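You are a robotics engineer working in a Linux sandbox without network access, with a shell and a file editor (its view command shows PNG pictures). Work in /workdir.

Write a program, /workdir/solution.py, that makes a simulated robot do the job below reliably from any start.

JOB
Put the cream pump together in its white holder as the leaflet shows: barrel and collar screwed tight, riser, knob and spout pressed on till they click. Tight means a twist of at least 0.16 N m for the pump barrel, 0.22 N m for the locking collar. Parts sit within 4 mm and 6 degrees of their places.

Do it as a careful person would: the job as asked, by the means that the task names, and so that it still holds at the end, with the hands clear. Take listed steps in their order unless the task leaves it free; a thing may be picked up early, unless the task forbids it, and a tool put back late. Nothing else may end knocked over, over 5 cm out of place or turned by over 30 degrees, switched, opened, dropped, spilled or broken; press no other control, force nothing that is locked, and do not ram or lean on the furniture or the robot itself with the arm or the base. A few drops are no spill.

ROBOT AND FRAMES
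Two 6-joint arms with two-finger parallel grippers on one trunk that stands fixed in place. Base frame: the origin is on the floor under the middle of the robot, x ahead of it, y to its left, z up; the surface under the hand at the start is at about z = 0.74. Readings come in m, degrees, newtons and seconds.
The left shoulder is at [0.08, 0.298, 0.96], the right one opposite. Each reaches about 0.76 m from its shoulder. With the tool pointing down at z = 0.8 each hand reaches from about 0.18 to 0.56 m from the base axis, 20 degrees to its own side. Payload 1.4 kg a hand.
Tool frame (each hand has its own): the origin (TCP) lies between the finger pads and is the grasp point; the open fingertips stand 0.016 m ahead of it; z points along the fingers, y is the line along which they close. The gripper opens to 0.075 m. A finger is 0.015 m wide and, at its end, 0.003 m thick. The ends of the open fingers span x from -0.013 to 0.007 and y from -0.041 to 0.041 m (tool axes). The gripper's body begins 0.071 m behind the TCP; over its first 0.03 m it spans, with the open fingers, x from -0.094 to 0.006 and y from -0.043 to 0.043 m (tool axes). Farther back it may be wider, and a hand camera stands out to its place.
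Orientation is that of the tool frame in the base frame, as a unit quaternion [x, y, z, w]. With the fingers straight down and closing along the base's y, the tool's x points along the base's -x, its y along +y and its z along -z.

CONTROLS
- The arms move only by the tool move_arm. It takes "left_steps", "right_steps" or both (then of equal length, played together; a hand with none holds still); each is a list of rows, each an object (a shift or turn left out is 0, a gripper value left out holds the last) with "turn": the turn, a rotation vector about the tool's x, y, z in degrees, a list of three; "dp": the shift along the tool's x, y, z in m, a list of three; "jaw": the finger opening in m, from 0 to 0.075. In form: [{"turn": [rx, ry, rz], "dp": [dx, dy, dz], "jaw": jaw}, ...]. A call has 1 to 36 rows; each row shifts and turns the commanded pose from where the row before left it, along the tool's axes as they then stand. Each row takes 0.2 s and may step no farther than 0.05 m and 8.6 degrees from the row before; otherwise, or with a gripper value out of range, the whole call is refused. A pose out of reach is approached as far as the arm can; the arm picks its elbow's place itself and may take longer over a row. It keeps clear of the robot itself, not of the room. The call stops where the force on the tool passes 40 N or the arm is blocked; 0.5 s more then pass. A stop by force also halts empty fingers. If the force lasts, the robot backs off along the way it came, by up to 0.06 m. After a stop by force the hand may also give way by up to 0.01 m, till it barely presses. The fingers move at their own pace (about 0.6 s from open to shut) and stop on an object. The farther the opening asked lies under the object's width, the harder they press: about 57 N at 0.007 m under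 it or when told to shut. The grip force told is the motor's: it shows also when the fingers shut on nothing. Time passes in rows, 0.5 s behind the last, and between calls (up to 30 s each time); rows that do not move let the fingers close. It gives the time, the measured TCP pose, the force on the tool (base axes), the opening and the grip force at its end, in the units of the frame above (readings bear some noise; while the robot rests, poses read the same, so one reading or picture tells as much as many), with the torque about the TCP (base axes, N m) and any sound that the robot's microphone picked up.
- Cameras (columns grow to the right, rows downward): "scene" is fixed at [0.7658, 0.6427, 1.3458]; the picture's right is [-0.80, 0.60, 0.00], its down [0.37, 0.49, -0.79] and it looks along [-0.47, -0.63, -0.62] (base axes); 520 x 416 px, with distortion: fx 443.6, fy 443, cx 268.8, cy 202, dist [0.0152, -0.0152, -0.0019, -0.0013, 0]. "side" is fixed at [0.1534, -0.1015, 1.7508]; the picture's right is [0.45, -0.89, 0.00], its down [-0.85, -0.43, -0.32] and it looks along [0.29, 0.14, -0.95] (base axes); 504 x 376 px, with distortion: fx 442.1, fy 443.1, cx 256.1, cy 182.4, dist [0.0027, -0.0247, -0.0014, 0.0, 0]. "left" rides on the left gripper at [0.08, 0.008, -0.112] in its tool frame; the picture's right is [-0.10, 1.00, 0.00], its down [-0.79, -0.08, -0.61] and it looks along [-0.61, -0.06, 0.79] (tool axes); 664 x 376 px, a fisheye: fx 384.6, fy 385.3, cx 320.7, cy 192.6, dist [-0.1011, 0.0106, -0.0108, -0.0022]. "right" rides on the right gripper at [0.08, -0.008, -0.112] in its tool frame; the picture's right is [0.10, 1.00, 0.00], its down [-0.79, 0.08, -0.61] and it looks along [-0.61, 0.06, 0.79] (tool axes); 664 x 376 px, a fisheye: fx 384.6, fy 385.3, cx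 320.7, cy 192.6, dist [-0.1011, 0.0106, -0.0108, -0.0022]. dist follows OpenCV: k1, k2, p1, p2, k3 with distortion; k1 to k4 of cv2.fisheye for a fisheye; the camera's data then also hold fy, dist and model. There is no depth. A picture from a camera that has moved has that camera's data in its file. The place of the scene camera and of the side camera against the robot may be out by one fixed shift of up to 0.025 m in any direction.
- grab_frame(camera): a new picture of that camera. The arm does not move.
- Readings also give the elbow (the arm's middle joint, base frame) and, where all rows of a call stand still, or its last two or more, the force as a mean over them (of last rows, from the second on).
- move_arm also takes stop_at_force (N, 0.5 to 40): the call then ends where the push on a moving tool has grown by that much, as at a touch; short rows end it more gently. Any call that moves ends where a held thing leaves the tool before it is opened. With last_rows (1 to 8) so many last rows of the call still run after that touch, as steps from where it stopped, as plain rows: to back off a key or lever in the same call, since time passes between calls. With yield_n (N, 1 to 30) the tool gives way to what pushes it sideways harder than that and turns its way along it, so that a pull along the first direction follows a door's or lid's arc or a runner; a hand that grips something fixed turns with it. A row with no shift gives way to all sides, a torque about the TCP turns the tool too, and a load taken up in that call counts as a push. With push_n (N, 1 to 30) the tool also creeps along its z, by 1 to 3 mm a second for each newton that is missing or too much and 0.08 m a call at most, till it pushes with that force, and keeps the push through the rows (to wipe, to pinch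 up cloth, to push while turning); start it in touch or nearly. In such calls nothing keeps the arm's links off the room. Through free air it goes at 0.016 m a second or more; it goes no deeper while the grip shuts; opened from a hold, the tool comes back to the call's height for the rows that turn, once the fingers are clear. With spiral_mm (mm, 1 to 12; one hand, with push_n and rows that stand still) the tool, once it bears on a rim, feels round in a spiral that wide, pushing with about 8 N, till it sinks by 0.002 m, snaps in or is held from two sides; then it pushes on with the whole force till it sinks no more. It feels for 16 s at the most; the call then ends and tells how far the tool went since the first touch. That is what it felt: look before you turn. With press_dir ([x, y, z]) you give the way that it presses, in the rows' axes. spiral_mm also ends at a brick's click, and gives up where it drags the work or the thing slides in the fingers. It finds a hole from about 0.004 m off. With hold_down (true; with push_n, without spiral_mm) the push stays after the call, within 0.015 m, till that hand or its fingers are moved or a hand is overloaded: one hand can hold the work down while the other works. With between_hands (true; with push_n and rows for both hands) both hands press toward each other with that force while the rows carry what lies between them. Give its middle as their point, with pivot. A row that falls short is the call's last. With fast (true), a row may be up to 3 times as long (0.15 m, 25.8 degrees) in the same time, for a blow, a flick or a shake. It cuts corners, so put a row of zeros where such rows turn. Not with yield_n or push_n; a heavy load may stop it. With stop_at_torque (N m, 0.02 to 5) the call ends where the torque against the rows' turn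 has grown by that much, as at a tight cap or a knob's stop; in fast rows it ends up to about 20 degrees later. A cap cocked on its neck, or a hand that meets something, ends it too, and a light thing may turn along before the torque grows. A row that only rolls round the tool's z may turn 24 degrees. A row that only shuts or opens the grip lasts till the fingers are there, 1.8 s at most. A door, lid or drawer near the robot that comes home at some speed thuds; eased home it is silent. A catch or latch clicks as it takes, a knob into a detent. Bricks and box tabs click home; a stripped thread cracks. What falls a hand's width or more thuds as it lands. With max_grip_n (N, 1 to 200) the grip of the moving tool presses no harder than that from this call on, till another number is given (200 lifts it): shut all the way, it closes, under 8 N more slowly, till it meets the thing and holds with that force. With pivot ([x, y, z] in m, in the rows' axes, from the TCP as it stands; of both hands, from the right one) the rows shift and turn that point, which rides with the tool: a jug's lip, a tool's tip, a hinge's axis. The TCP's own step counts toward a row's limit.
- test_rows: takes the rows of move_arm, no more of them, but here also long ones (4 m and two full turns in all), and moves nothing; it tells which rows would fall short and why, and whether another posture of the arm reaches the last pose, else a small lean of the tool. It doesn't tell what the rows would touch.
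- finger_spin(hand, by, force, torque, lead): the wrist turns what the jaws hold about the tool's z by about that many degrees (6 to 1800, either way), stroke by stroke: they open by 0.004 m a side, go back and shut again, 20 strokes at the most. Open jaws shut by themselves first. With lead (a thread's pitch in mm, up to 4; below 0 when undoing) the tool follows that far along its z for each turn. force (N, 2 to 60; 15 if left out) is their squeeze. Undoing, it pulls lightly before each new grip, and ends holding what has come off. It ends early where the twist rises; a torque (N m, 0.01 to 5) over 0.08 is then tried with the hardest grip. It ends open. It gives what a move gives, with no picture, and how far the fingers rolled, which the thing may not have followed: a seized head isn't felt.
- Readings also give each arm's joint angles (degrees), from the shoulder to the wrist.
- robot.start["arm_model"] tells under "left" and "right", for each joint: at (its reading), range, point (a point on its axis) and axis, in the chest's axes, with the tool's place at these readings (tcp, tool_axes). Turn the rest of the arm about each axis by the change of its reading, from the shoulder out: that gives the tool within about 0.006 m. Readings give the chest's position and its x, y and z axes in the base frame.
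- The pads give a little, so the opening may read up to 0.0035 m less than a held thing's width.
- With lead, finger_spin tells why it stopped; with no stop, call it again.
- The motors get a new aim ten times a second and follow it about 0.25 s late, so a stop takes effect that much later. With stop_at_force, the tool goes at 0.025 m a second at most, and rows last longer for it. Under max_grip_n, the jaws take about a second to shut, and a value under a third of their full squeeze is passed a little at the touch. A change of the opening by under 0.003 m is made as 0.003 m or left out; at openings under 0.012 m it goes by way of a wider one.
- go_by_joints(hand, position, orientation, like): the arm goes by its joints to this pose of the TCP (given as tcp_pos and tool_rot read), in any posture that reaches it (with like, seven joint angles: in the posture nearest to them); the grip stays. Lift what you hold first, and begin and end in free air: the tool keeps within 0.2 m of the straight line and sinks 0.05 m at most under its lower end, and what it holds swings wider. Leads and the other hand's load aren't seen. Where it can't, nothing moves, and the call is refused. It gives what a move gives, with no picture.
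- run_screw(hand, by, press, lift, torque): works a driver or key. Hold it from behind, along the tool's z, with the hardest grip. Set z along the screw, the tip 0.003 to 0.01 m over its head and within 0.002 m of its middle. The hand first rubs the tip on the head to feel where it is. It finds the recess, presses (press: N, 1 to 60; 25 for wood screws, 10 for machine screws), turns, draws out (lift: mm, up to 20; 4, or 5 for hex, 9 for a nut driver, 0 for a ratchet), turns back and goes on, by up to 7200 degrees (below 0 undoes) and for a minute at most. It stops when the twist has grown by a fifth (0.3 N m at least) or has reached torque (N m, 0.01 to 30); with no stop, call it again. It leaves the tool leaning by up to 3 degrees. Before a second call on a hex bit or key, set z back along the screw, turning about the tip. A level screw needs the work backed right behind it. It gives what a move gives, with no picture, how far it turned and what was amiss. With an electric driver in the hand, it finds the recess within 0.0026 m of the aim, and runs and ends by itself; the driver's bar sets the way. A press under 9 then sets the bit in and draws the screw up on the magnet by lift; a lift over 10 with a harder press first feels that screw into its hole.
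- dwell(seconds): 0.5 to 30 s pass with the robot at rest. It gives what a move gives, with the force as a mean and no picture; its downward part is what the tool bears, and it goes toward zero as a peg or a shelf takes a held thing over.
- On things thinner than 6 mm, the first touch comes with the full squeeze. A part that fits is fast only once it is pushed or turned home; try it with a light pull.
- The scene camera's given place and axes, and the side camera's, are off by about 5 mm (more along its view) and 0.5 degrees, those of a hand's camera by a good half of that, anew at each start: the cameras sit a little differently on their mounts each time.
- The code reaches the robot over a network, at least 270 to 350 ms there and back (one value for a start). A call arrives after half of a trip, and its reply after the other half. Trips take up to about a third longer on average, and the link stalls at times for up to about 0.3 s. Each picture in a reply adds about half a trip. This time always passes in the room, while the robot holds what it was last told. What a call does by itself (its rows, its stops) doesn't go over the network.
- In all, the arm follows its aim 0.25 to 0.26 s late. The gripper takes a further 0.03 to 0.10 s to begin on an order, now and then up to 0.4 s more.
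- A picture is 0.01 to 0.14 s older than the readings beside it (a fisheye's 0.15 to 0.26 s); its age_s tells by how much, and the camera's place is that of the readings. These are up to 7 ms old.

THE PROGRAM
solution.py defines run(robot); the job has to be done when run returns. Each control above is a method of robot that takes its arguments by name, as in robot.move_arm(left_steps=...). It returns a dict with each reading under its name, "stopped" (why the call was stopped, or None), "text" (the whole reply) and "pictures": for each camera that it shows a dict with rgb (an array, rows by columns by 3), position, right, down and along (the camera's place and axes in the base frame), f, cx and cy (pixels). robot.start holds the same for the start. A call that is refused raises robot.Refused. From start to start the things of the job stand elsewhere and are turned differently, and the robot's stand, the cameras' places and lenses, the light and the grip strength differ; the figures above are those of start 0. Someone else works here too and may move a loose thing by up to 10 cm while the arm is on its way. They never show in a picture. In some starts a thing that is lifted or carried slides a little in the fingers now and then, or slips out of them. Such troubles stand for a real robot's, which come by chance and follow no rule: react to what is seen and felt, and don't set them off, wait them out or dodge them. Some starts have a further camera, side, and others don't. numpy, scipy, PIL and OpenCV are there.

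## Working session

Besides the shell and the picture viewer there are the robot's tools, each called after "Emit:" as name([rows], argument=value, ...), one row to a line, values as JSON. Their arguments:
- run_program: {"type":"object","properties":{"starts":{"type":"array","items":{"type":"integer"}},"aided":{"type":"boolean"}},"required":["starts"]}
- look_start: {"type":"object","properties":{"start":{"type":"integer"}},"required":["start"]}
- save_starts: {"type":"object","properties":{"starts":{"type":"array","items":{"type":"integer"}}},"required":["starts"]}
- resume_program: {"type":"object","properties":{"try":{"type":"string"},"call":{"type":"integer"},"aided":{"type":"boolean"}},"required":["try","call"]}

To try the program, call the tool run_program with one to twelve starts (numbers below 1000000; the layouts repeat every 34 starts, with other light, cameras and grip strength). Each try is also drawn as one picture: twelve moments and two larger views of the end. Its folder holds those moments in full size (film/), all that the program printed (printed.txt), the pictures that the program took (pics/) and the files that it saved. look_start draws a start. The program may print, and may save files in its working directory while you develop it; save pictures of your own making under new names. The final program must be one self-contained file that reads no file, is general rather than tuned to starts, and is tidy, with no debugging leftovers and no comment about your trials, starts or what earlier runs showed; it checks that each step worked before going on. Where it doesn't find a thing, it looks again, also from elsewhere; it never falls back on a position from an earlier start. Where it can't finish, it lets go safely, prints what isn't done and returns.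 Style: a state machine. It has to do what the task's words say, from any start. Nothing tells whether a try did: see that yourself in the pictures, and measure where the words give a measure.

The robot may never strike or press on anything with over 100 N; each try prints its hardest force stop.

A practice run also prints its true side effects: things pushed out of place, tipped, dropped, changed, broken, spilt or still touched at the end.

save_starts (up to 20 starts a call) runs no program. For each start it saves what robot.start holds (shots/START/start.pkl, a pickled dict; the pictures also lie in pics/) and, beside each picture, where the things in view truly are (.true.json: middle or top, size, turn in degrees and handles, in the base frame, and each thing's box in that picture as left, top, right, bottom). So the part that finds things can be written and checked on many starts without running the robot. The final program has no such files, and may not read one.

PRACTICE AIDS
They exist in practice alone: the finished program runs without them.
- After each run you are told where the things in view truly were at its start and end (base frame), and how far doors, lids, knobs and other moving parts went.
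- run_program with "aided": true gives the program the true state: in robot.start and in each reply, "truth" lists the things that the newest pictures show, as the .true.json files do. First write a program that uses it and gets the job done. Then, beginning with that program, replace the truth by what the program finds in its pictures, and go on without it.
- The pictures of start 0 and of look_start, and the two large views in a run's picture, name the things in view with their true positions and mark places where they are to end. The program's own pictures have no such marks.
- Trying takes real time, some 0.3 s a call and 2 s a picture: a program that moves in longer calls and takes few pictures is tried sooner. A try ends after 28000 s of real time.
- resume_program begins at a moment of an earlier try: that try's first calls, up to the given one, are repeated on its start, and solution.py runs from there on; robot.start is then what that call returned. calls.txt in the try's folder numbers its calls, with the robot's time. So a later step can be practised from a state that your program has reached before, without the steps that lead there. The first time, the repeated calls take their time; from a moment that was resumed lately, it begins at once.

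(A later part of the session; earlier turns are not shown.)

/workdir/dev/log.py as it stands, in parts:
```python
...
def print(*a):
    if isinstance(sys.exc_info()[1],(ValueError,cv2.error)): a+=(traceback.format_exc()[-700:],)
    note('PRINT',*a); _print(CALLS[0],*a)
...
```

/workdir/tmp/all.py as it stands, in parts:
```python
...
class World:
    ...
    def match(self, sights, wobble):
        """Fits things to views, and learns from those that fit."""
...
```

Emit:
run_program(starts=[164,198,232,170,171,172,173,174,175,176])

```text
start 164: the program ran to its end; ended at 1625 s after 962 calls; force stops 0; side effects: none; picture: runs/059_start164/film.png
truly, at the start (base frame, m): valve body middle [0.595, 0.481, 0.76], turned 8.0 degrees; valve ball middle [0.402, 0.286, 0.755], turned 125.0 degrees; valve ball middle [0.394, 0.215, 0.755], turned 110.0 degrees; return spring middle [0.574, -0.018, 0.767], turned 4.0 degrees; pump plunger middle [0.578, 0.112, 0.777], turned 175.0 degrees; cover plate middle [0.364, -0.173, 0.754], turned -44.0 degrees; pump barrel middle [0.33, 0.035, 0.76], turned -170.0 degrees; riser tube middle [0.474, -0.184, 0.808], turned -86.0 degrees; locking collar middle [0.512, -0.317, 0.755], turned 40.0 degrees; pump knob middle [0.681, -0.175, 0.752], turned -44.0 degrees; pump spout middle [0.48, -0.259, 0.779], turned -86.0 degrees; drying board middle [0.462, 0.27, 0.752], turned -88.0 degrees; yellow price ticket middle [0.45, -0.679, 0.77], turned -90.0 degrees; drying board middle [0.424, -0.188, 0.76], turned -86.0 degrees; green price ticket middle [0.45, -0.742, 0.77], turned -90.0 degrees; lane divider middle [0.548, -0.679, 0.769], turned -90.0 degrees
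truly, at the end (base frame, m): valve body middle [0.488, 0.05, 0.768], turned -90.0 degrees; return spring middle [0.489, 0.078, 0.805], turned 0.0 degrees; pump plunger middle [0.488, 0.079, 0.87], turned -156.0 degrees; cover plate middle [0.488, 0.049, 0.851], turned -92.0 degrees; pump barrel middle [0.488, 0.079, 0.819], turned 121.0 degrees; riser tube middle [0.488, 0.015, 0.835], turned -87.0 degrees; locking collar middle [0.488, 0.079, 0.867], turned 147.0 degrees; pump knob middle [0.488, 0.079, 0.91], turned -9.0 degrees; pump spout middle [0.48, -0.259, 0.779], turned -86.0 degrees; green plug middle [0.3, 0.608, 0.747], turned -90.0 degrees; red plug middle [0.384, 0.608, 0.747], turned -90.0 degrees; blue plug middle [0.342, 0.678, 0.747], turned -90.0 degrees; yellow price ticket middle [0.45, -0.679, 0.77], turned -90.0 degrees; yellow plug middle [0.426, 0.678, 0.747], turned -90.0 degrees; drying board middle [0.462, 0.27, 0.752], turned -88.0 degrees; green price ticket middle [0.45, -0.742, 0.77], turned -90.0 degrees
78 The body is in place.
105 The first ball is in place.
201 The second ball is in place.
349 The barrel is in place.
395 The riser is in place.
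445 The spring is in place.
486 The plunger is in place.
544 The cover is in place.
810 The collar is in place.
864 Setback: the knob does not click.
907 Setback: the knob does not click.
917 Setback: the knob is not on its seat.
960 Setback: the knob is not where it was.
962 Not done: knob, spout.

start 198: the program ran to its end; ended at 1529 s after 940 calls; force stops 0; side effects: none; picture: runs/059_start198/film.png
truly, at the start (base frame, m): valve body middle [0.595, 0.481, 0.76], turned 8.0 degrees; valve ball middle [0.402, 0.286, 0.755], turned 125.0 degrees; valve ball middle [0.394, 0.216, 0.755], turned 110.0 degrees; return spring middle [0.574, -0.018, 0.767], turned 4.0 degrees; pump plunger middle [0.577, 0.112, 0.777], turned 175.0 degrees; cover plate middle [0.364, -0.173, 0.754], turned -44.0 degrees; pump barrel middle [0.33, 0.035, 0.76], turned -170.0 degrees; riser tube middle [0.474, -0.184, 0.808], turned -86.0 degrees; locking collar middle [0.512, -0.317, 0.755], turned 40.0 degrees; pump knob middle [0.681, -0.175, 0.752], turned -44.0 degrees; pump spout middle [0.48, -0.259, 0.779], turned -86.0 degrees; drying board middle [0.462, 0.27, 0.752], turned -88.0 degrees; yellow price ticket middle [0.45, -0.679, 0.77], turned -90.0 degrees; drying board middle [0.424, -0.188, 0.76], turned -86.0 degrees; green price ticket middle [0.45, -0.742, 0.77], turned -90.0 degrees; lane divider middle [0.548, -0.679, 0.769], turned -90.0 degrees
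truly, at the end (base frame, m): valve body middle [0.489, 0.052, 0.768], turned -90.0 degrees; valve ball middle [0.488, 0.017, 0.763], turned -161.0 degrees; valve ball middle [0.488, 0.081, 0.769], turned -139.0 degrees; return spring middle [0.487, 0.081, 0.805], turned 3.0 degrees; pump plunger middle [0.489, 0.081, 0.87], turned -162.0 degrees; cover plate middle [0.488, 0.052, 0.851], turned -91.0 degrees; pump barrel middle [0.488, 0.081, 0.819], turned 122.0 degrees; riser tube middle [0.489, 0.017, 0.835], turned -90.0 degrees; locking collar middle [0.488, 0.081, 0.867], turned 147.0 degrees; pump knob middle [0.489, 0.081, 0.91], turned -30.0 degrees; pump spout middle [0.464, 0.016, 0.897], turned -89.0 degrees; green plug middle [0.3, 0.608, 0.747], turned -90.0 degrees; red plug middle [0.384, 0.608, 0.747], turned -90.0 degrees; blue plug middle [0.342, 0.678, 0.747], turned -90.0 degrees; yellow price ticket middle [0.45, -0.679, 0.77], turned -90.0 degrees; drying board middle [0.462, 0.27, 0.752], turned -88.0 degrees
81 The body is in place.
115 The first ball is in place.
146 The second ball is in place.
306 The barrel is in place.
367 The riser is in place.
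415 The spring is in place.
457 The plunger is in place.
513 The cover is in place.
800 The collar is in place.
890 The knob is in place.
938 The spout is in place.
940 The pump is together.

start 232: the program ran to its end; ended at 1573 s after 927 calls; force stops 0; side effects: none; picture: runs/059_start232/film.png
truly, at the start (base frame, m): valve body middle [0.595, 0.481, 0.76], turned 8.0 degrees; valve ball middle [0.402, 0.286, 0.755], turned 125.0 degrees; valve ball middle [0.394, 0.216, 0.755], turned 110.0 degrees; return spring middle [0.574, -0.018, 0.767], turned 4.0 degrees; pump plunger middle [0.577, 0.112, 0.777], turned 175.0 degrees; cover plate middle [0.364, -0.173, 0.754], turned -44.0 degrees; pump barrel middle [0.33, 0.035, 0.76], turned -170.0 degrees; riser tube middle [0.474, -0.184, 0.808], turned -86.0 degrees; locking collar middle [0.512, -0.317, 0.755], turned 40.0 degrees; pump knob middle [0.681, -0.175, 0.752], turned -44.0 degrees; pump spout middle [0.48, -0.259, 0.779], turned -86.0 degrees; drying board middle [0.462, 0.27, 0.752], turned -88.0 degrees; yellow price ticket middle [0.45, -0.679, 0.77], turned -90.0 degrees; drying board middle [0.424, -0.188, 0.76], turned -86.0 degrees; green price ticket middle [0.45, -0.742, 0.77], turned -90.0 degrees; lane divider middle [0.548, -0.679, 0.769], turned -90.0 degrees
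truly, at the end (base frame, m): valve body middle [0.489, 0.052, 0.768], turned -90.0 degrees; return spring middle [0.489, 0.081, 0.805], turned 10.0 degrees; pump plunger middle [0.489, 0.081, 0.87], turned -170.0 degrees; cover plate middle [0.488, 0.051, 0.851], turned -91.0 degrees; pump barrel middle [0.489, 0.081, 0.819], turned 120.0 degrees; riser tube middle [0.489, 0.017, 0.835], turned -149.0 degrees; locking collar middle [0.489, 0.081, 0.867], turned 152.0 degrees; pump knob middle [0.489, 0.081, 0.91], turned -6.0 degrees; pump spout middle [0.464, 0.017, 0.897], turned -90.0 degrees; green plug middle [0.3, 0.608, 0.747], turned -90.0 degrees; red plug middle [0.384, 0.608, 0.747], turned -90.0 degrees; blue plug middle [0.342, 0.678, 0.747], turned -90.0 degrees; yellow plug middle [0.426, 0.678, 0.747], turned -90.0 degrees; yellow price ticket middle [0.45, -0.679, 0.77], turned -90.0 degrees; drying board middle [0.462, 0.27, 0.752], turned -88.0 degrees; green price ticket middle [0.45, -0.742, 0.77], turned -90.0 degrees
79 The body is in place.
112 The first ball is in place.
143 The second ball is in place.
306 The barrel is in place.
318 Setback: the riser slipped out of the fingers.
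430 The riser is in place.
479 The spring is in place.
528 The plunger is in place.
594 The cover is in place.
800 The collar is in place.
860 The knob is in place.
925 The spout is in place.
927 The pump is together.

start 170: the program ran to its end; ended at 1279 s after 783 calls; force stops 0; side effects: none; picture: runs/059_start170/film.png
truly, at the start (base frame, m): valve body middle [0.329, 0.316, 0.767], turned -8.0 degrees; valve ball middle [0.53, 0.302, 0.755], turned 159.0 degrees; valve ball middle [0.406, 0.387, 0.747], turned 130.0 degrees; return spring middle [0.296, 0.065, 0.767], turned -22.0 degrees; pump plunger middle [0.62, 0.127, 0.777], turned 12.0 degrees; cover plate middle [0.347, -0.291, 0.754], turned 133.0 degrees; pump barrel middle [0.465, 0.327, 0.798], turned -75.0 degrees; riser tube middle [0.452, -0.24, 0.808], turned -81.0 degrees; locking collar middle [0.6, 0.008, 0.75], turned -3.0 degrees; pump knob middle [0.596, -0.149, 0.752], turned 122.0 degrees; pump spout middle [0.465, -0.313, 0.779], turned -81.0 degrees; green plug middle [0.3, 0.558, 0.747], turned -90.0 degrees; blue plug middle [0.342, 0.628, 0.747], turned -90.0 degrees; red plug middle [0.384, 0.558, 0.747], turned -90.0 degrees; yellow plug middle [0.426, 0.628, 0.747], turned -90.0 degrees; drying board middle [0.403, -0.248, 0.76], turned -81.0 degrees
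truly, at the end (base frame, m): valve body middle [0.489, 0.002, 0.768], turned -90.0 degrees; return spring middle [0.488, 0.031, 0.805], turned 48.0 degrees; pump plunger middle [0.489, 0.031, 0.87], turned 5.0 degrees; cover plate middle [0.489, 0.0, 0.851], turned -92.0 degrees; pump barrel middle [0.489, 0.031, 0.819], turned -124.0 degrees; riser tube middle [0.489, -0.033, 0.835], turned -61.0 degrees; locking collar middle [0.489, 0.031, 0.867], turned 24.0 degrees; pump knob middle [0.489, 0.031, 0.91], turned 151.0 degrees; pump spout middle [0.464, -0.033, 0.897], turned -90.0 degrees; green plug middle [0.3, 0.558, 0.747], turned -90.0 degrees; red plug middle [0.384, 0.558, 0.747], turned -90.0 degrees; blue plug middle [0.342, 0.628, 0.747], turned -90.0 degrees; yellow plug middle [0.426, 0.628, 0.747], turned -90.0 degrees; drying board middle [0.403, -0.248, 0.76], turned -81.0 degrees; drying board middle [0.448, 0.245, 0.752], turned -90.0 degrees; yellow price ticket middle [0.45, -0.729, 0.77], turned -90.0 degrees
76 The body is in place.
110 The first ball is in place.
142 The second ball is in place.
310 The barrel is in place.
355 The riser is in place.
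394 The spring is in place.
436 The plunger is in place.
483 The cover is in place.
660 The collar is in place.
724 The knob is in place.
781 The spout is in place.
783 The pump is together.

start 171: the program ran to its end; ended at 921 s after 423 calls; force stops 0; side effects: none; picture: runs/059_start171/film.png
truly, at the start (base frame, m): valve body middle [0.315, 0.19, 0.766], turned -165.0 degrees; valve ball middle [0.352, 0.359, 0.755], turned -92.0 degrees; valve ball middle [0.297, 0.274, 0.747], turned -29.0 degrees; return spring middle [0.452, 0.234, 0.775], turned 152.0 degrees; pump plunger middle [0.657, 0.212, 0.777], turned 141.0 degrees; cover plate middle [0.358, -0.433, 0.751], turned -155.0 degrees; pump barrel middle [0.347, -0.005, 0.76], turned -97.0 degrees; riser tube middle [0.476, -0.263, 0.808], turned -87.0 degrees; locking collar middle [0.389, -0.105, 0.75], turned 8.0 degrees; pump knob middle [0.437, -0.177, 0.76], turned -9.0 degrees; pump spout middle [0.48, -0.338, 0.779], turned -87.0 degrees; drying board middle [0.441, 0.262, 0.752], turned -88.0 degrees; drying board middle [0.426, -0.266, 0.76], turned -87.0 degrees; yellow price ticket middle [0.45, -0.729, 0.77], turned -90.0 degrees
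truly, at the end (base frame, m): valve body middle [0.488, 0.001, 0.768], turned -90.0 degrees; return spring middle [0.452, 0.234, 0.775], turned 152.0 degrees; pump plunger middle [0.657, 0.212, 0.777], turned 141.0 degrees; cover plate middle [0.358, -0.433, 0.751], turned -155.0 degrees; pump barrel middle [0.488, 0.03, 0.819], turned -165.0 degrees; riser tube middle [0.491, -0.242, 0.816], turned -82.0 degrees; locking collar middle [0.389, -0.105, 0.75], turned 8.0 degrees; pump knob middle [0.437, -0.177, 0.76], turned -9.0 degrees; pump spout middle [0.48, -0.338, 0.779], turned -87.0 degrees; green plug middle [0.3, 0.558, 0.747], turned -90.0 degrees; red plug middle [0.384, 0.558, 0.747], turned -90.0 degrees; blue plug middle [0.342, 0.628, 0.747], turned -90.0 degrees; yellow plug middle [0.426, 0.628, 0.747], turned -90.0 degrees; drying board middle [0.426, -0.266, 0.76], turned -87.0 degrees; drying board middle [0.441, 0.262, 0.752], turned -88.0 degrees; yellow price ticket middle [0.45, -0.729, 0.77], turned -90.0 degrees
86 The body is in place.
113 The first ball is in place.
138 The second ball is in place.
299 The barrel is in place.
311 Setback: the riser slipped out of the fingers.
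349 Setback: no way to bring the riser.
387 Setback: no way to bring the riser.
423 Setback: no way to bring the riser.
423 Not done: riser, spring, plunger, cover, collar, knob, spout.

start 172: the program ran to its end; ended at 1331 s after 793 calls; force stops 0; side effects: none; picture: runs/059_start172/film.png
truly, at the start (base frame, m): valve body middle [0.208, 0.12, 0.76], turned 82.0 degrees; valve ball middle [0.43, 0.278, 0.755], turned -12.0 degrees; valve ball middle [0.389, 0.223, 0.755], turned 179.0 degrees; return spring middle [0.275, -0.072, 0.767], turned 178.0 degrees; pump plunger middle [0.413, 0.052, 0.777], turned 55.0 degrees; cover plate middle [0.227, -0.223, 0.754], turned 83.0 degrees; pump barrel middle [0.253, 0.017, 0.76], turned 174.0 degrees; riser tube middle [0.342, -0.287, 0.808], turned -100.0 degrees; locking collar middle [0.57, -0.338, 0.75], turned 48.0 degrees; pump knob middle [0.463, -0.346, 0.752], turned 136.0 degrees; pump spout middle [0.329, -0.361, 0.779], turned -100.0 degrees; drying board middle [0.292, -0.278, 0.76], turned -100.0 degrees; drying board middle [0.367, 0.232, 0.752], turned -100.0 degrees; leaflet middle [0.633, -0.014, 0.873], turned -80.0 degrees
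truly, at the end (base frame, m): valve body middle [0.388, -0.049, 0.768], turned -91.0 degrees; valve ball middle [0.388, -0.02, 0.769], turned 166.0 degrees; valve ball middle [0.388, -0.084, 0.763], turned 101.0 degrees; return spring middle [0.389, -0.019, 0.805], turned 132.0 degrees; pump plunger middle [0.389, -0.02, 0.87], turned 63.0 degrees; cover plate middle [0.387, -0.051, 0.851], turned -91.0 degrees; pump barrel middle [0.388, -0.02, 0.819], turned 113.0 degrees; riser tube middle [0.388, -0.084, 0.835], turned -85.0 degrees; locking collar middle [0.388, -0.02, 0.867], turned 60.0 degrees; pump knob middle [0.389, -0.02, 0.91], turned -180.0 degrees; pump spout middle [0.363, -0.084, 0.897], turned -90.0 degrees; green plug middle [0.2, 0.508, 0.747], turned -90.0 degrees; red plug middle [0.284, 0.508, 0.747], turned -90.0 degrees; blue plug middle [0.242, 0.578, 0.747], turned -90.0 degrees; yellow plug middle [0.326, 0.578, 0.747], turned -90.0 degrees; drying board middle [0.292, -0.278, 0.76], turned -100.0 degrees
77 The body is in place.
103 The first ball is in place.
148 The second ball is in place.
323 The barrel is in place.
377 The riser is in place.
424 The spring is in place.
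466 The plunger is in place.
516 The cover is in place.
675 The collar is in place.
738 The knob is in place.
791 The spout is in place.
793 The pump is together.

start 173: the program ran to its end; ended at 1740 s after 959 calls; force stops 0; side effects: none; picture: runs/059_start173/film.png
truly, at the start (base frame, m): valve body middle [0.698, 0.368, 0.76], turned 70.0 degrees; valve ball middle [0.507, 0.213, 0.755], turned 92.0 degrees; valve ball middle [0.451, 0.115, 0.764], turned 22.0 degrees; return spring middle [0.602, 0.351, 0.767], turned -8.0 degrees; pump plunger middle [0.296, 0.294, 0.777], turned -149.0 degrees; cover plate middle [0.469, -0.379, 0.746], turned 24.0 degrees; pump barrel middle [0.548, 0.136, 0.76], turned -115.0 degrees; riser tube middle [0.438, -0.18, 0.808], turned -89.0 degrees; locking collar middle [0.355, 0.105, 0.75], turned 91.0 degrees; pump knob middle [0.567, -0.027, 0.752], turned 143.0 degrees; pump spout middle [0.439, -0.255, 0.779], turned -89.0 degrees; drying board middle [0.448, 0.295, 0.752], turned -90.0 degrees; drying board middle [0.388, -0.18, 0.76], turned -89.0 degrees; yellow price ticket middle [0.45, -0.679, 0.77], turned -90.0 degrees; green plug middle [0.3, 0.608, 0.747], turned -90.0 degrees; red plug middle [0.384, 0.608, 0.747], turned -90.0 degrees
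truly, at the end (base frame, m): valve body middle [0.489, 0.052, 0.768], turned -90.0 degrees; valve ball middle [0.488, 0.081, 0.769], turned -16.0 degrees; valve ball middle [0.488, 0.017, 0.763], turned 79.0 degrees; return spring middle [0.49, 0.08, 0.805], turned -61.0 degrees; pump plunger middle [0.489, 0.081, 0.87], turned -97.0 degrees; cover plate middle [0.488, 0.05, 0.851], turned -92.0 degrees; pump barrel middle [0.488, 0.081, 0.819], turned 92.0 degrees; riser tube middle [0.489, 0.017, 0.835], turned -46.0 degrees; locking collar middle [0.488, 0.081, 0.867], turned 27.0 degrees; pump knob middle [0.489, 0.081, 0.91], turned 111.0 degrees; pump spout middle [0.464, 0.016, 0.897], turned -89.0 degrees; green plug middle [0.3, 0.608, 0.747], turned -90.0 degrees; red plug middle [0.384, 0.608, 0.747], turned -90.0 degrees; blue plug middle [0.342, 0.678, 0.747], turned -90.0 degrees; yellow price ticket middle [0.45, -0.679, 0.77], turned -90.0 degrees; drying board middle [0.448, 0.295, 0.752], turned -90.0 degrees
120 The body is in place.
151 The first ball is in place.
176 The second ball is in place.
348 The barrel is in place.
406 The riser is in place.
471 The spring is in place.
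518 The plunger is in place.
549 Setback: the cover is not where it was.
645 The cover is in place.
811 The collar is in place.
872 Setback: the knob does not click.
916 The knob is in place.
957 The spout is in place.
959 The pump is together.

start 174: the program ran to its end; ended at 1361 s after 780 calls; force stops 0; side effects: none; picture: runs/059_start174/film.png
truly, at the start (base frame, m): valve body middle [0.459, 0.206, 0.765], turned -61.0 degrees; valve ball middle [0.35, 0.054, 0.747], turned 155.0 degrees; valve ball middle [0.518, 0.042, 0.747], turned -41.0 degrees; return spring middle [0.506, -0.085, 0.767], turned 45.0 degrees; pump plunger middle [0.47, -0.006, 0.777], turned -44.0 degrees; cover plate middle [0.242, -0.267, 0.754], turned -33.0 degrees; pump barrel middle [0.48, 0.106, 0.763], turned 30.0 degrees; riser tube middle [0.398, -0.3, 0.808], turned -90.0 degrees; locking collar middle [0.499, -0.194, 0.75], turned 63.0 degrees; pump knob middle [0.207, -0.376, 0.752], turned 44.0 degrees; pump spout middle [0.399, -0.375, 0.779], turned -90.0 degrees; drying board middle [0.334, 0.188, 0.752], turned -84.0 degrees; drying board middle [0.348, -0.3, 0.76], turned -90.0 degrees; leaflet middle [0.69, -0.084, 0.873], turned -79.0 degrees; red plug middle [0.284, 0.508, 0.747], turned -90.0 degrees
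truly, at the end (base frame, m): valve body middle [0.388, -0.049, 0.768], turned -90.0 degrees; valve ball middle [0.388, -0.084, 0.763], turned -49.0 degrees; return spring middle [0.39, -0.019, 0.805], turned 40.0 degrees; pump plunger middle [0.389, -0.02, 0.87], turned -60.0 degrees; cover plate middle [0.388, -0.051, 0.851], turned -92.0 degrees; pump barrel middle [0.388, -0.02, 0.819], turned 105.0 degrees; riser tube middle [0.388, -0.084, 0.835], turned -52.0 degrees; locking collar middle [0.388, -0.02, 0.867], turned 113.0 degrees; pump knob middle [0.389, -0.02, 0.91], turned -148.0 degrees; pump spout middle [0.364, -0.084, 0.897], turned -90.0 degrees; blue plug middle [0.242, 0.578, 0.747], turned -90.0 degrees; yellow plug middle [0.326, 0.578, 0.747], turned -90.0 degrees; drying board middle [0.348, -0.3, 0.76], turned -90.0 degrees; drying board middle [0.334, 0.188, 0.752], turned -84.0 degrees; yellow price ticket middle [0.35, -0.779, 0.77], turned -90.0 degrees; lane divider middle [0.448, -0.779, 0.769], turned -90.0 degrees
76 The body is in place.
102 The first ball is in place.
133 The second ball is in place.
296 The barrel is in place.
343 The riser is in place.
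385 The spring is in place.
425 The plunger is in place.
490 The cover is in place.
660 The collar is in place.
724 The knob is in place.
778 The spout is in place.
780 The pump is together.

start 175: the program ran to its end; ended at 1281 s after 763 calls; force stops 0; side effects: none; picture: runs/059_start175/film.png
truly, at the start (base frame, m): valve body middle [0.23, 0.147, 0.766], turned -135.0 degrees; valve ball middle [0.49, 0.073, 0.747], turned 9.0 degrees; valve ball middle [0.344, 0.016, 0.747], turned -100.0 degrees; return spring middle [0.3, -0.175, 0.767], turned 44.0 degrees; pump plunger middle [0.2, 0.249, 0.777], turned 128.0 degrees; cover plate middle [0.514, -0.097, 0.746], turned 103.0 degrees; pump barrel middle [0.268, -0.052, 0.76], turned 58.0 degrees; riser tube middle [0.371, -0.382, 0.808], turned -87.0 degrees; locking collar middle [0.23, -0.191, 0.75], turned -155.0 degrees; pump knob middle [0.248, -0.437, 0.76], turned 142.0 degrees; pump spout middle [0.376, -0.457, 0.779], turned -87.0 degrees; drying board middle [0.321, -0.384, 0.76], turned -87.0 degrees; drying board middle [0.348, 0.145, 0.752], turned -90.0 degrees; leaflet middle [0.687, -0.165, 0.873], turned -93.0 degrees; red plug middle [0.284, 0.458, 0.747], turned -90.0 degrees
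truly, at the end (base frame, m): valve body middle [0.388, -0.099, 0.768], turned -90.0 degrees; valve ball middle [0.389, -0.133, 0.763], turned -39.0 degrees; return spring middle [0.389, -0.071, 0.805], turned 109.0 degrees; pump plunger middle [0.389, -0.07, 0.87], turned -45.0 degrees; cover plate middle [0.388, -0.1, 0.851], turned -91.0 degrees; pump barrel middle [0.388, -0.07, 0.819], turned 109.0 degrees; riser tube middle [0.388, -0.134, 0.835], turned -38.0 degrees; locking collar middle [0.388, -0.07, 0.867], turned -112.0 degrees; pump knob middle [0.389, -0.07, 0.91], turned -66.0 degrees; pump spout middle [0.364, -0.134, 0.897], turned -90.0 degrees; yellow plug middle [0.326, 0.528, 0.747], turned -90.0 degrees; drying board middle [0.321, -0.384, 0.76], turned -87.0 degrees; drying board middle [0.348, 0.145, 0.752], turned -90.0 degrees; yellow price ticket middle [0.35, -0.829, 0.77], turned -90.0 degrees
73 The body is in place.
99 The first ball is in place.
131 The second ball is in place.
289 The barrel is in place.
334 The riser is in place.
380 The spring is in place.
421 The plunger is in place.
479 The cover is in place.
647 The collar is in place.
700 The knob is in place.
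760 The spout is in place.
763 The pump is together.

start 176: the program ran to its end; ended at 1497 s after 862 calls; force stops 0; side effects: none; picture: runs/059_start176/film.png
truly, at the start (base frame, m): valve body middle [0.373, 0.248, 0.768], turned 99.0 degrees; valve ball middle [0.517, -0.005, 0.747], turned 58.0 degrees; valve ball middle [0.453, 0.293, 0.747], turned 63.0 degrees; return spring middle [0.58, -0.101, 0.767], turned -95.0 degrees; pump plunger middle [0.549, 0.261, 0.777], turned 114.0 degrees; cover plate middle [0.55, -0.387, 0.746], turned 108.0 degrees; pump barrel middle [0.214, 0.044, 0.761], turned 17.0 degrees; riser tube middle [0.424, -0.325, 0.808], turned -97.0 degrees; locking collar middle [0.353, -0.323, 0.758], turned 39.0 degrees; pump knob middle [0.363, -0.49, 0.752], turned 65.0 degrees; pump spout middle [0.416, -0.4, 0.779], turned -97.0 degrees; green plug middle [0.25, 0.458, 0.747], turned -90.0 degrees; drying board middle [0.374, -0.32, 0.76], turned -97.0 degrees; red plug middle [0.334, 0.458, 0.747], turned -90.0 degrees; blue plug middle [0.292, 0.528, 0.747], turned -90.0 degrees; yellow plug middle [0.376, 0.528, 0.747], turned -90.0 degrees
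truly, at the end (base frame, m): valve body middle [0.438, -0.099, 0.768], turned -90.0 degrees; return spring middle [0.44, -0.07, 0.805], turned -86.0 degrees; pump plunger middle [0.439, -0.07, 0.87], turned 83.0 degrees; cover plate middle [0.438, -0.1, 0.851], turned -92.0 degrees; pump barrel middle [0.439, -0.07, 0.819], turned -60.0 degrees; riser tube middle [0.438, -0.134, 0.835], turned -76.0 degrees; locking collar middle [0.439, -0.07, 0.867], turned 140.0 degrees; pump knob middle [0.439, -0.07, 0.91], turned -152.0 degrees; pump spout middle [0.414, -0.133, 0.897], turned -91.0 degrees; green plug middle [0.25, 0.458, 0.747], turned -90.0 degrees; blue plug middle [0.292, 0.528, 0.747], turned -90.0 degrees; red plug middle [0.334, 0.458, 0.747], turned -90.0 degrees; yellow plug middle [0.376, 0.528, 0.747], turned -90.0 degrees; drying board middle [0.374, -0.32, 0.76], turned -97.0 degrees
88 The body is in place.
133 The first ball is in place.
161 The second ball is in place.
353 The barrel is in place.
400 The riser is in place.
437 The spring is in place.
484 The plunger is in place.
559 The cover is in place.
711 The collar is in place.
716 Setback: the knob is not where it was.
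807 The knob is in place.
860 The spout is in place.
862 The pump is together.
```

```bash
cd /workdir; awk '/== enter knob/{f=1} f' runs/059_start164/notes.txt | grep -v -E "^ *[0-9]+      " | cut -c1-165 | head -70
```

```text
824 == enter knob t=1314 cpu=158 mem=285
825     look r plunger 0.61/31 knob 0.62/46 [   0.2   -1.1 -105.     0.2   -4.5   93.1]
826   < watch left True
827     look l plunger 0.51/25 knob 0.64/28 [   1.2   -0.3 -104.5   -2.7   -2.1   92.1]
831     look r plunger 0.54/31 knob 0.57/45 [  -0.1    0.3 -104.4   -0.2    1.3   85.2]
832     look l plunger 0.54/25 knob 0.65/27 [  -0.2    0.4 -104.4   -0.2    1.2   85.1]
833   < align None [-0.1 -0.1  0.  -0.2 -0.5 17.5] strain [0.1 0.2 0. ] F [-5. -5. -1.] gap 35.0
833   < offer None [-0.1 -0.1  0.  -0.2 -0.5 17.5] strain [0.1 0.2 0. ] F [-5. -5. -1.] gap 35.0
837   < lower True [-0.3  0.   0.  -1.2 -0.6  1.3] strain [1.3 0.1 2.3] F [1. 1. 3.] gap 35.0
837 == fasten knob t=1333 cpu=160 mem=285
864 PRINT Setback: the knob does not click.
864 == recover knob t=1361 cpu=160 mem=285
864 == check knob t=1361 cpu=160 mem=285
865   > move_arm None heard: snap
868     look l plunger 0.60/10 knob 0.65/35 [-0.  -0.1  0.  -0.2 -0.1 65.1]
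870   < watch right True
871     look r plunger 0.61/8 knob 0.70/43 [-1.3  0.4 -0.  -0.  -0.3 65.3]
872   < watch right True
873     look r plunger 0.50/8 knob 0.64/43 [-0.4 -0.9 -0.   0.1  0.  65.2]
873   < measure True [-0.4 -0.9 -0.   0.1  0.  -0.3] strain [ 0.6 -0.6 -0.3] F [ 0. -0.  2.] gap 74.8
873 == regrip knob t=1388 cpu=164 mem=285
876     look l knob 0.62/45 knob [494.  78. 910.] t1 y162
879     look l knob 0.58/48 knob [494.  78. 910.] t1 y162
881     look l knob 0.61/51 knob [494.  78. 911.] t1 y162
882   < grip strain [-0.2 -0.3  0.1] F [-3.  3.  1.] gap 34.8 off [-0.1 -0.2  0.2  0.4 -0.1 -0.7]
882 == fasten knob t=1408 cpu=166 mem=285
907 PRINT Setback: the knob does not click.
907 == recover knob t=1434 cpu=166 mem=285
907 == check knob t=1434 cpu=166 mem=285
912   < watch left True
913     look l plunger 0.53/5 knob 0.65/46 [-0.4 -0.3  0.   0.2 -0.4 65.1]
914   < watch left True
915     look l plunger 0.48/9 knob 0.67/43 [-0.3  0.8 -0.  -0.3 -0.3 64.7]
916   < watch left True
917     look l plunger 0.50/4 knob 0.67/45 [ 0.7 -0.1  0.  -0.2 -0.1 65.1]
917   < measure False [ 0.7 -0.1  0.  -0.2 -0.1 -0.4] strain [ 0.5  0.4 -0.9] F [ 1. -1.  2.] gap 74.8
917 PRINT Setback: the knob is not on its seat.
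917 == recover knob t=1462 cpu=170 mem=285
917 == survey knob t=1462 cpu=170 mem=285
956 == plan knob t=1571 cpu=192 mem=318
956   plan knob [ 484. -191.  759.] t180 y40 | right cost 11.9 at [ 0.  0. 18.] tilt 0>90 seat
956 == fetch knob t=1571 cpu=203 mem=319
958     look r knob 0.38/29 knob [ 484. -191.  759.] t180 y40
958     NOT SEEN
959   < watch right True
960     look r knob 0.36/30 knob [ 484. -191.  759.] t180 y40
960     NOT SEEN
960 PRINT Setback: the knob is not where it was.
960 == finish knob t=1613 cpu=205 mem=319
962 PRINT Not done: knob, spout.
```

```bash
cd /workdir && awk '/== enter knob/{f=1} /== plan spout/{f=0} f' runs/059_start173/notes.txt | grep -E "<|>|PRINT|==" | cut -c1-165 | head -30; cat dev/c5.py
```

```text
827 == enter knob t=1512 cpu=190 mem=307
829   < watch left True
838   < align None [ 0.3  0.3 -0.  -0.3  0.5 17. ] strain [-0.1 -0.1 -0.2] F [ 1.  0. -4.] gap 33.9
838   < offer None [ 0.3  0.3 -0.  -0.3  0.5 17. ] strain [-0.1 -0.1 -0.2] F [ 1.  0. -4.] gap 33.9
842   < lower True [-0.   0.2 -0.   0.3  1.2  3.8] strain [-1.1  0.   3.2] F [-0. -1.  2.] gap 33.9
842 == fasten knob t=1534 cpu=192 mem=307
872 PRINT Setback: the knob does not click.
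872 == recover knob t=1567 cpu=192 mem=307
872 == check knob t=1567 cpu=192 mem=307
878   < watch right True
880   < watch right True
882   < watch right True
883   < measure True [-0.5 -0.5 -0.   0.4 -0.2  0. ] strain [0.3 0.4 0.2] F [-0.  0.  1.] gap 75.0
883 == regrip knob t=1599 cpu=197 mem=307
891   < grip strain [ 0.3 -0.6  0.1] F [-2.  0.  1.] gap 34.8 off [ 0.2 -0.4 -0.   0.7  0.4 -0.3]
891 == fasten knob t=1620 cpu=199 mem=307
907   > move_arm None heard: snap
907   < press None [-0.1 -0.1 -0.   0.2 -0.1 -4.8] strain [14.9 -8.1 17.2] F [-3. -0. 19.] gap 34.8
907 == check knob t=1637 cpu=199 mem=307
911   < watch left True
913   < watch left True
915   < watch left True
916   < measure False [-0.4 -0.5 -0.   0.2 -0.2 -0.3] strain [-0.1 -0.1  0.1] F [0. 0. 2.] gap 74.7
916 == advance knob t=1662 cpu=204 mem=307
916 PRINT The knob is in place.
"c5.py RUN a b : moves"
from view import *
L=loadlog(sys.argv[1]); a,b=map(int,sys.argv[2:4]); TQ={e[1]:e[2] for e in L if e[0]=='torque'}
for e in L:
    if e[0]=='call' and a<=e[1]<=b and e[2]=='move_arm':
        r=e[4]; h='left' if 'left_steps' in e[3] else 'right'; rows=e[3][h+'_steps']
        print(e[1],h[0],len(rows),'%.0f'%sum(length(x['turn']) for x in rows),np.round(r[h+'_joint angles']).astype(int)[[0,1,3,4,5,6]],np.round(r[h+'_force']).astype(int),'Tz',r[h+'_wrist_torque'][2],'%.2f'%TQ.get(e[1],0),'gap',round(r[h+'_finger_gap']*1e3,1),(np.array(r[h+'_tcp_pos'])*1e3).round(1),r.get('heard',''))
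```

```bash
cd /workdir/dev && python c5.py 059_start164 838 867 | awk 'NR%2==1 || NR>24' | cut -c1-140; python c5.py 059_start164 900 909| cut -c1-140; echo; python c5.py 059_start173 843 874 | awk 'NR%3==1 || NR>28'| cut -c1-140; cat > pk.py <<'E'
"pk.py RUNPREFIX..: press statistics"
from view import *
import re
for pre in sys.argv[1:]:
  for d in sorted(glob.glob(f'/workdir/runs/{pre}*/notes.txt')):
    out=[]; start=None
    for l in open(d):
        m=re.match(r'(\d+) == fasten (riser|knob|spout)',l)
        if m: start=int(m.group(1)); part=m.group(2)
        m=re.match(r'(\d+) +< press None \[(.*?)\] strain \[(.*?)\] F \[(.*?)\]',l)
        if m and part=='knob': out.append('%s n%d h%.0f F%s'%(part,int(m.group(1))-start,float(m.group(2).split()[-1]),m.group(4).split()[-1]))
        if 'not click' in l: out.append(part+' NOCLICK n%d'%(int(l.split()[0])-start))
    if out: print(d[14:26],out)
E
python pk.py 052 055 059
```

```text
838 r 1 1 [40 35 84 11 86  0] [-2  0  3] Tz 0.02 0.00 gap 35.0 [486.   78.1 921.2] 
840 r 1 1 [40 35 84 11 86  0] [-6 -5  3] Tz -0.03 0.00 gap 35.0 [485.4  78.  920.4] 
842 r 1 1 [40 35 84 11 86 -1] [2 2 7] Tz -0.05 0.00 gap 35.0 [485.9  77.1 919.9] 
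844 r 1 1 [40 35 85 11 86 -1] [2 2 8] Tz -0.01 0.00 gap 35.0 [486.2  77.2 919.5] 
846 r 1 1 [40 35 85 10 86 -1] [2 3 9] Tz 0.1 0.00 gap 35.0 [485.5  77.3 919.3] 
848 r 1 0 [40 35 85 11 86 -1] [-1  0 10] Tz 0.02 0.00 gap 35.0 [485.4  77.3 918.4] 
850 r 1 1 [40 35 84 11 86 -1] [-5 -4 10] Tz -0.03 0.00 gap 35.0 [485.6  77.2 917.4] 
852 r 1 0 [40 35 85 10 86 -1] [-5 -3 13] Tz 0.07 0.00 gap 34.8 [484.4  77.9 916.3] 
854 r 1 0 [40 35 85 10 86 -1] [-4 -4 15] Tz 0.04 0.00 gap 34.8 [485.1  77.  915.3] 
856 r 1 1 [40 35 85 10 86 -1] [-2 -2 17] Tz -0.02 0.00 gap 34.8 [485.5  76.9 914.8] 
858 r 1 0 [40 35 85 10 86 -1] [-6 -5 20] Tz 0.02 0.00 gap 34.8 [485.6  76.8 913.6] 
860 r 1 1 [40 35 86 10 86 -1] [-4 -2 22] Tz -0.02 0.00 gap 34.8 [485.3  77.2 913.1] 
862 r 1 0 [40 36 85 10 86 -1] [-4 -4 22] Tz 0.04 0.00 gap 34.8 [484.7  77.1 910.6] 
863 r 1 0 [40 36 86  9 86 -1] [-4 -4 22] Tz 0.07 0.00 gap 34.8 [484.7  76.3 908.8] 
864 r 1 0 [40 36 86  9 86 -1] [-2 -3 22] Tz 0.03 0.00 gap 34.8 [484.7  76.8 907.2] 
865 r 13 13 [40 35 85  8 85  0] [-5 -4  8] Tz -0.03 0.00 gap 34.8 [489.6  81.  918.6] snap
866 r 1 0 [40 36 85  8 85  0] [0 0 2] Tz -0.01 0.00 gap 45.8 [488.   79.6 911.5] 
867 r 4 1 [40 34 79 17 85  0] [-1 -1 -3] Tz 0.04 0.00 gap 45.8 [489.1  80.6 949.5] 
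900 l 1 0 [26 31 83 37 86 -7] [-4  2 26] Tz 0.01 0.00 gap 34.8 [490.4  81.8 911.3] 
901 l 1 0 [26 31 83 37 86 -7] [-4  2 25] Tz -0.01 0.00 gap 34.8 [490.4  81.4 910.3] 
902 l 1 0 [26 31 83 37 86 -7] [-4  2 24] Tz -0.01 0.00 gap 34.8 [490.7  81.9 909.4] 
903 l 1 0 [26 31 83 37 86 -7] [-6  3 24] Tz -0.02 0.00 gap 34.8 [490.4  81.  907.8] 
904 l 1 0 [26 31 83 37 86 -7] [-4  1 26] Tz 0.03 0.00 gap 34.8 [489.7  82.4 906.7] 
905 l 1 0 [26 31 83 37 86 -7] [-6  3 26] Tz 0.0 0.00 gap 34.8 [490.   82.6 905.9] 
906 l 1 0 [26 31 84 36 86 -7] [-7  3 27] Tz -0.03 0.00 gap 34.8 [489.7  81.9 905.5] 
907 l 1 0 [26 31 84 36 86 -7] [-4  2 29] Tz 0.0 0.00 gap 34.8 [490.   82.1 905.2] 
908 l 7 6 [26 31 83 36 86 -6] [-2  2 19] Tz -0.03 0.00 gap 34.8 [494.2  78.9 914.6] 
909 l 1 0 [26 32 83 36 86 -6] [0 0 2] Tz -0.04 0.00 gap 45.6 [492.7  80.4 905.1] 

843 r 1 0 [40 32 88  9 85  0] [2 1 2] Tz -0.01 0.00 gap 33.9 [480.1  75.2 933. ] 
846 r 1 1 [40 32 87  8 85  0] [-5 -4  2] Tz -0.01 0.00 gap 33.9 [481.2  76.9 932.4] 
849 r 1 1 [40 32 87  9 84  0] [-4 -3  5] Tz -0.01 0.00 gap 33.9 [481.3  76.5 931.4] 
852 r 1 1 [40 32 88  8 84  0] [-5 -2  5] Tz -0.03 0.00 gap 33.9 [481.6  76.4 930.5] 
855 r 1 0 [40 33 87  8 84  0] [-6 -4 11] Tz -0.05 0.00 gap 33.9 [482.   76.8 929.4] 
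858 r 1 1 [40 32 88  7 84  0] [ 0  0 13] Tz -0.05 0.00 gap 33.9 [481.   76.8 928.7] 
861 r 1 0 [40 33 88  8 84  0] [-2 -2 16] Tz -0.04 0.00 gap 33.9 [481.3  76.5 927.2] 
864 r 1 1 [40 32 88  7 84  0] [-2 -2 17] Tz 0.0 0.00 gap 33.9 [481.4  76.4 926. ] 
867 r 1 0 [40 33 89  7 84  0] [-2 -2 20] Tz 0.01 0.00 gap 33.9 [481.   77.  924.7] 
870 r 1 0 [40 33 89  7 84  0] [-2 -2 22] Tz -0.03 0.00 gap 33.9 [480.5  75.7 922.2] 
871 r 1 0 [40 33 89  7 84  0] [-4 -4 21] Tz 0.03 0.00 gap 33.9 [480.   76.2 920.7] 
872 r 1 0 [40 33 89  6 84  0] [-3 -3 22] Tz 0.03 0.00 gap 33.9 [479.4  76.6 919.1] 
873 r 14 14 [40 32 89  4 84  0] [-7 -5  4] Tz 0.0 0.00 gap 33.9 [483.5  80.3 931.5] 
874 r 1 0 [40 32 89  6 84  0] [-7 -6 -1] Tz -0.04 0.00 gap 45.0 [479.7  77.5 923. ] 
052_start136 ['knob n13 h-4 F13.']
052_start137 ['knob n18 h-7 F20.']
052_start138 ['knob n18 h-4 F19.']
052_start139 ['knob n21 h-7 F20.']
052_start140 ['knob n16 h-4 F20.']
052_start141 ['knob n12 h-2 F15.']
052_start142 ['knob n12 h-2 F10.']
052_start143 ['knob n17 h-4 F16.']
052_start144 ['knob n14 h-3 F16.']
052_start145 ['knob n16 h-3 F20.']
052_start146 ['knob n15 h-4 F16.']
052_start147 ['knob n19 h-3 F19.']
055_start148 ['knob n21 h-8 F21.']
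055_start149 ['knob n13 h-4 F13.']
055_start150 ['knob n19 h-6 F16.']
055_start151 ['knob n16 h-4 F20.']
055_start152 ['knob n10 h-3 F13.']
055_start153 ['knob n13 h-3 F14.']
055_start154 ['knob n18 h-5 F22.']
055_start155 ['knob n17 h-5 F17.']
055_start156 ['knob n14 h-4 F16.']
055_start157 ['knob n18 h-4 F16.']
055_start158 ['knob n17 h-6 F17.']
059_start164 ['knob NOCLICK n27', 'knob NOCLICK n25']
059_start170 ['knob n18 h-6 F19.']
059_start172 ['knob n18 h-4 F19.']
059_start173 ['knob NOCLICK n30', 'knob n16 h-5 F19.']
059_start174 ['knob n16 h-4 F16.']
059_start175 ['knob n12 h-2 F15.']
059_start176 ['knob n13 h-3 F15.']
059_start198 ['knob n23 h-8 F22.']
059_start232 ['knob n16 h-6 F16.']
```

```bash
cd /workdir && awk '/== plan riser/{f=1} f' runs/059_start171/notes.txt | grep -v -E "^ *[0-9]+      (holder|left|right|leaf|body|first|second|barrel|spring|plunger|cover|collar)" | cut -c1-150 | head -40; cd dev; python c5.py 059_start171 306 313 | cut -c1-140; python view.py 059_start171 304,307,310,335,337,339,341,343 riser 0.13
```

```text
299 == plan riser t=563 cpu=99 mem=275
299   plan riser [ 477. -266.  811.] t0 y-111 | right cost 1.5 at [ 0.  0. 94.] tilt 30>30 seat
299 == fetch riser t=563 cpu=103 mem=277
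302     look r riser 0.69/56 riser [ 478. -265.  811.] t0 y-111
304     look r riser 0.69/78 riser [ 479. -265.  811.] t1 y-111
306     look r riser 0.69/83 riser [ 479. -265.  811.] t1 y-111
308   < grip strain [ 0.5  0.  -0.1] F [1. 0. 3.] gap 20.8 off [-0.1 -0.1 -0.3  0.8 -0.8  0.1]
310     look r riser 0.67/76 [150.7 -62.  -41.9  49.1   0.2  85.8]
310 == insert riser t=586 cpu=105 mem=277
311   > move_arm stopped in row 4 (right hand): the held thing left the tool; the commanded pose is now the measured one stopped in row 4 (right hand)
311 PRINT Setback: the riser slipped out of the fingers.
311 == recover riser t=590 cpu=105 mem=277
311 == survey riser t=590 cpu=105 mem=277
349      riser [454.  -7. 754.] t90 y92
349      knob [ 439. -179.  759.] t0 y-0
349      spout [ 482. -341.  779.] t0 y-87
349 == plan riser t=694 cpu=124 mem=297
349 PRINT Setback: no way to bring the riser.
349 == recover riser t=694 cpu=127 mem=297
349 == survey riser t=694 cpu=127 mem=297
387      riser [454.  -9. 754.] t89 y-178
387      knob [ 439. -179.  759.] t0 y104
387      spout [ 482. -341.  779.] t0 y-87
387 == plan riser t=815 cpu=141 mem=301
387 PRINT Setback: no way to bring the riser.
387 == recover riser t=815 cpu=144 mem=301
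387 == survey riser t=815 cpu=144 mem=301
423      riser [456.  -9. 752.] t90 y-180
423      knob [ 439. -179.  758.] t0 y103
423      spout [ 482. -341.  779.] t1 y-87
423 == plan riser t=921 cpu=158 mem=303
423 PRINT Setback: no way to bring the riser.
423 == finish riser t=921 cpu=161 mem=303
423 PRINT Not done: riser, spring, plunger, cover, collar, knob, spout.
307 r 1 0 [  2  24 110  18  78 -18] [-4 -1  1] Tz -0.02 0.00 gap 33.8 [ 477.5 -260.9  844. ] 
308 r 1 0 [  2  24 110  18  78 -18] [1 0 3] Tz -0.02 0.00 gap 20.8 [ 477.8 -261.1  843.9] 
309 r 3 0 [  2  21 108  24  78 -18] [ 2  0 -3] Tz 0.01 0.00 gap 20.8 [ 476.4 -262.1  868.4] 
311 r 11 6 [ 15  26  93  32  83 -10] [-1  0  0] Tz 0.01 0.00 gap 0.0 [ 498.4 -167.6  901.5] 
312 r 18 73 [-45 -12 107  67  89   1] [ 2 -2  2] Tz 0.03 0.00 gap 0.0 [ 236.3 -472.1 1012.4] 
313 l 21 48 [ 47   4 111  73  97  54] [0 0 1] Tz -0.04 0.00 gap 14.3 [204.3 123.3 939.7] 
```

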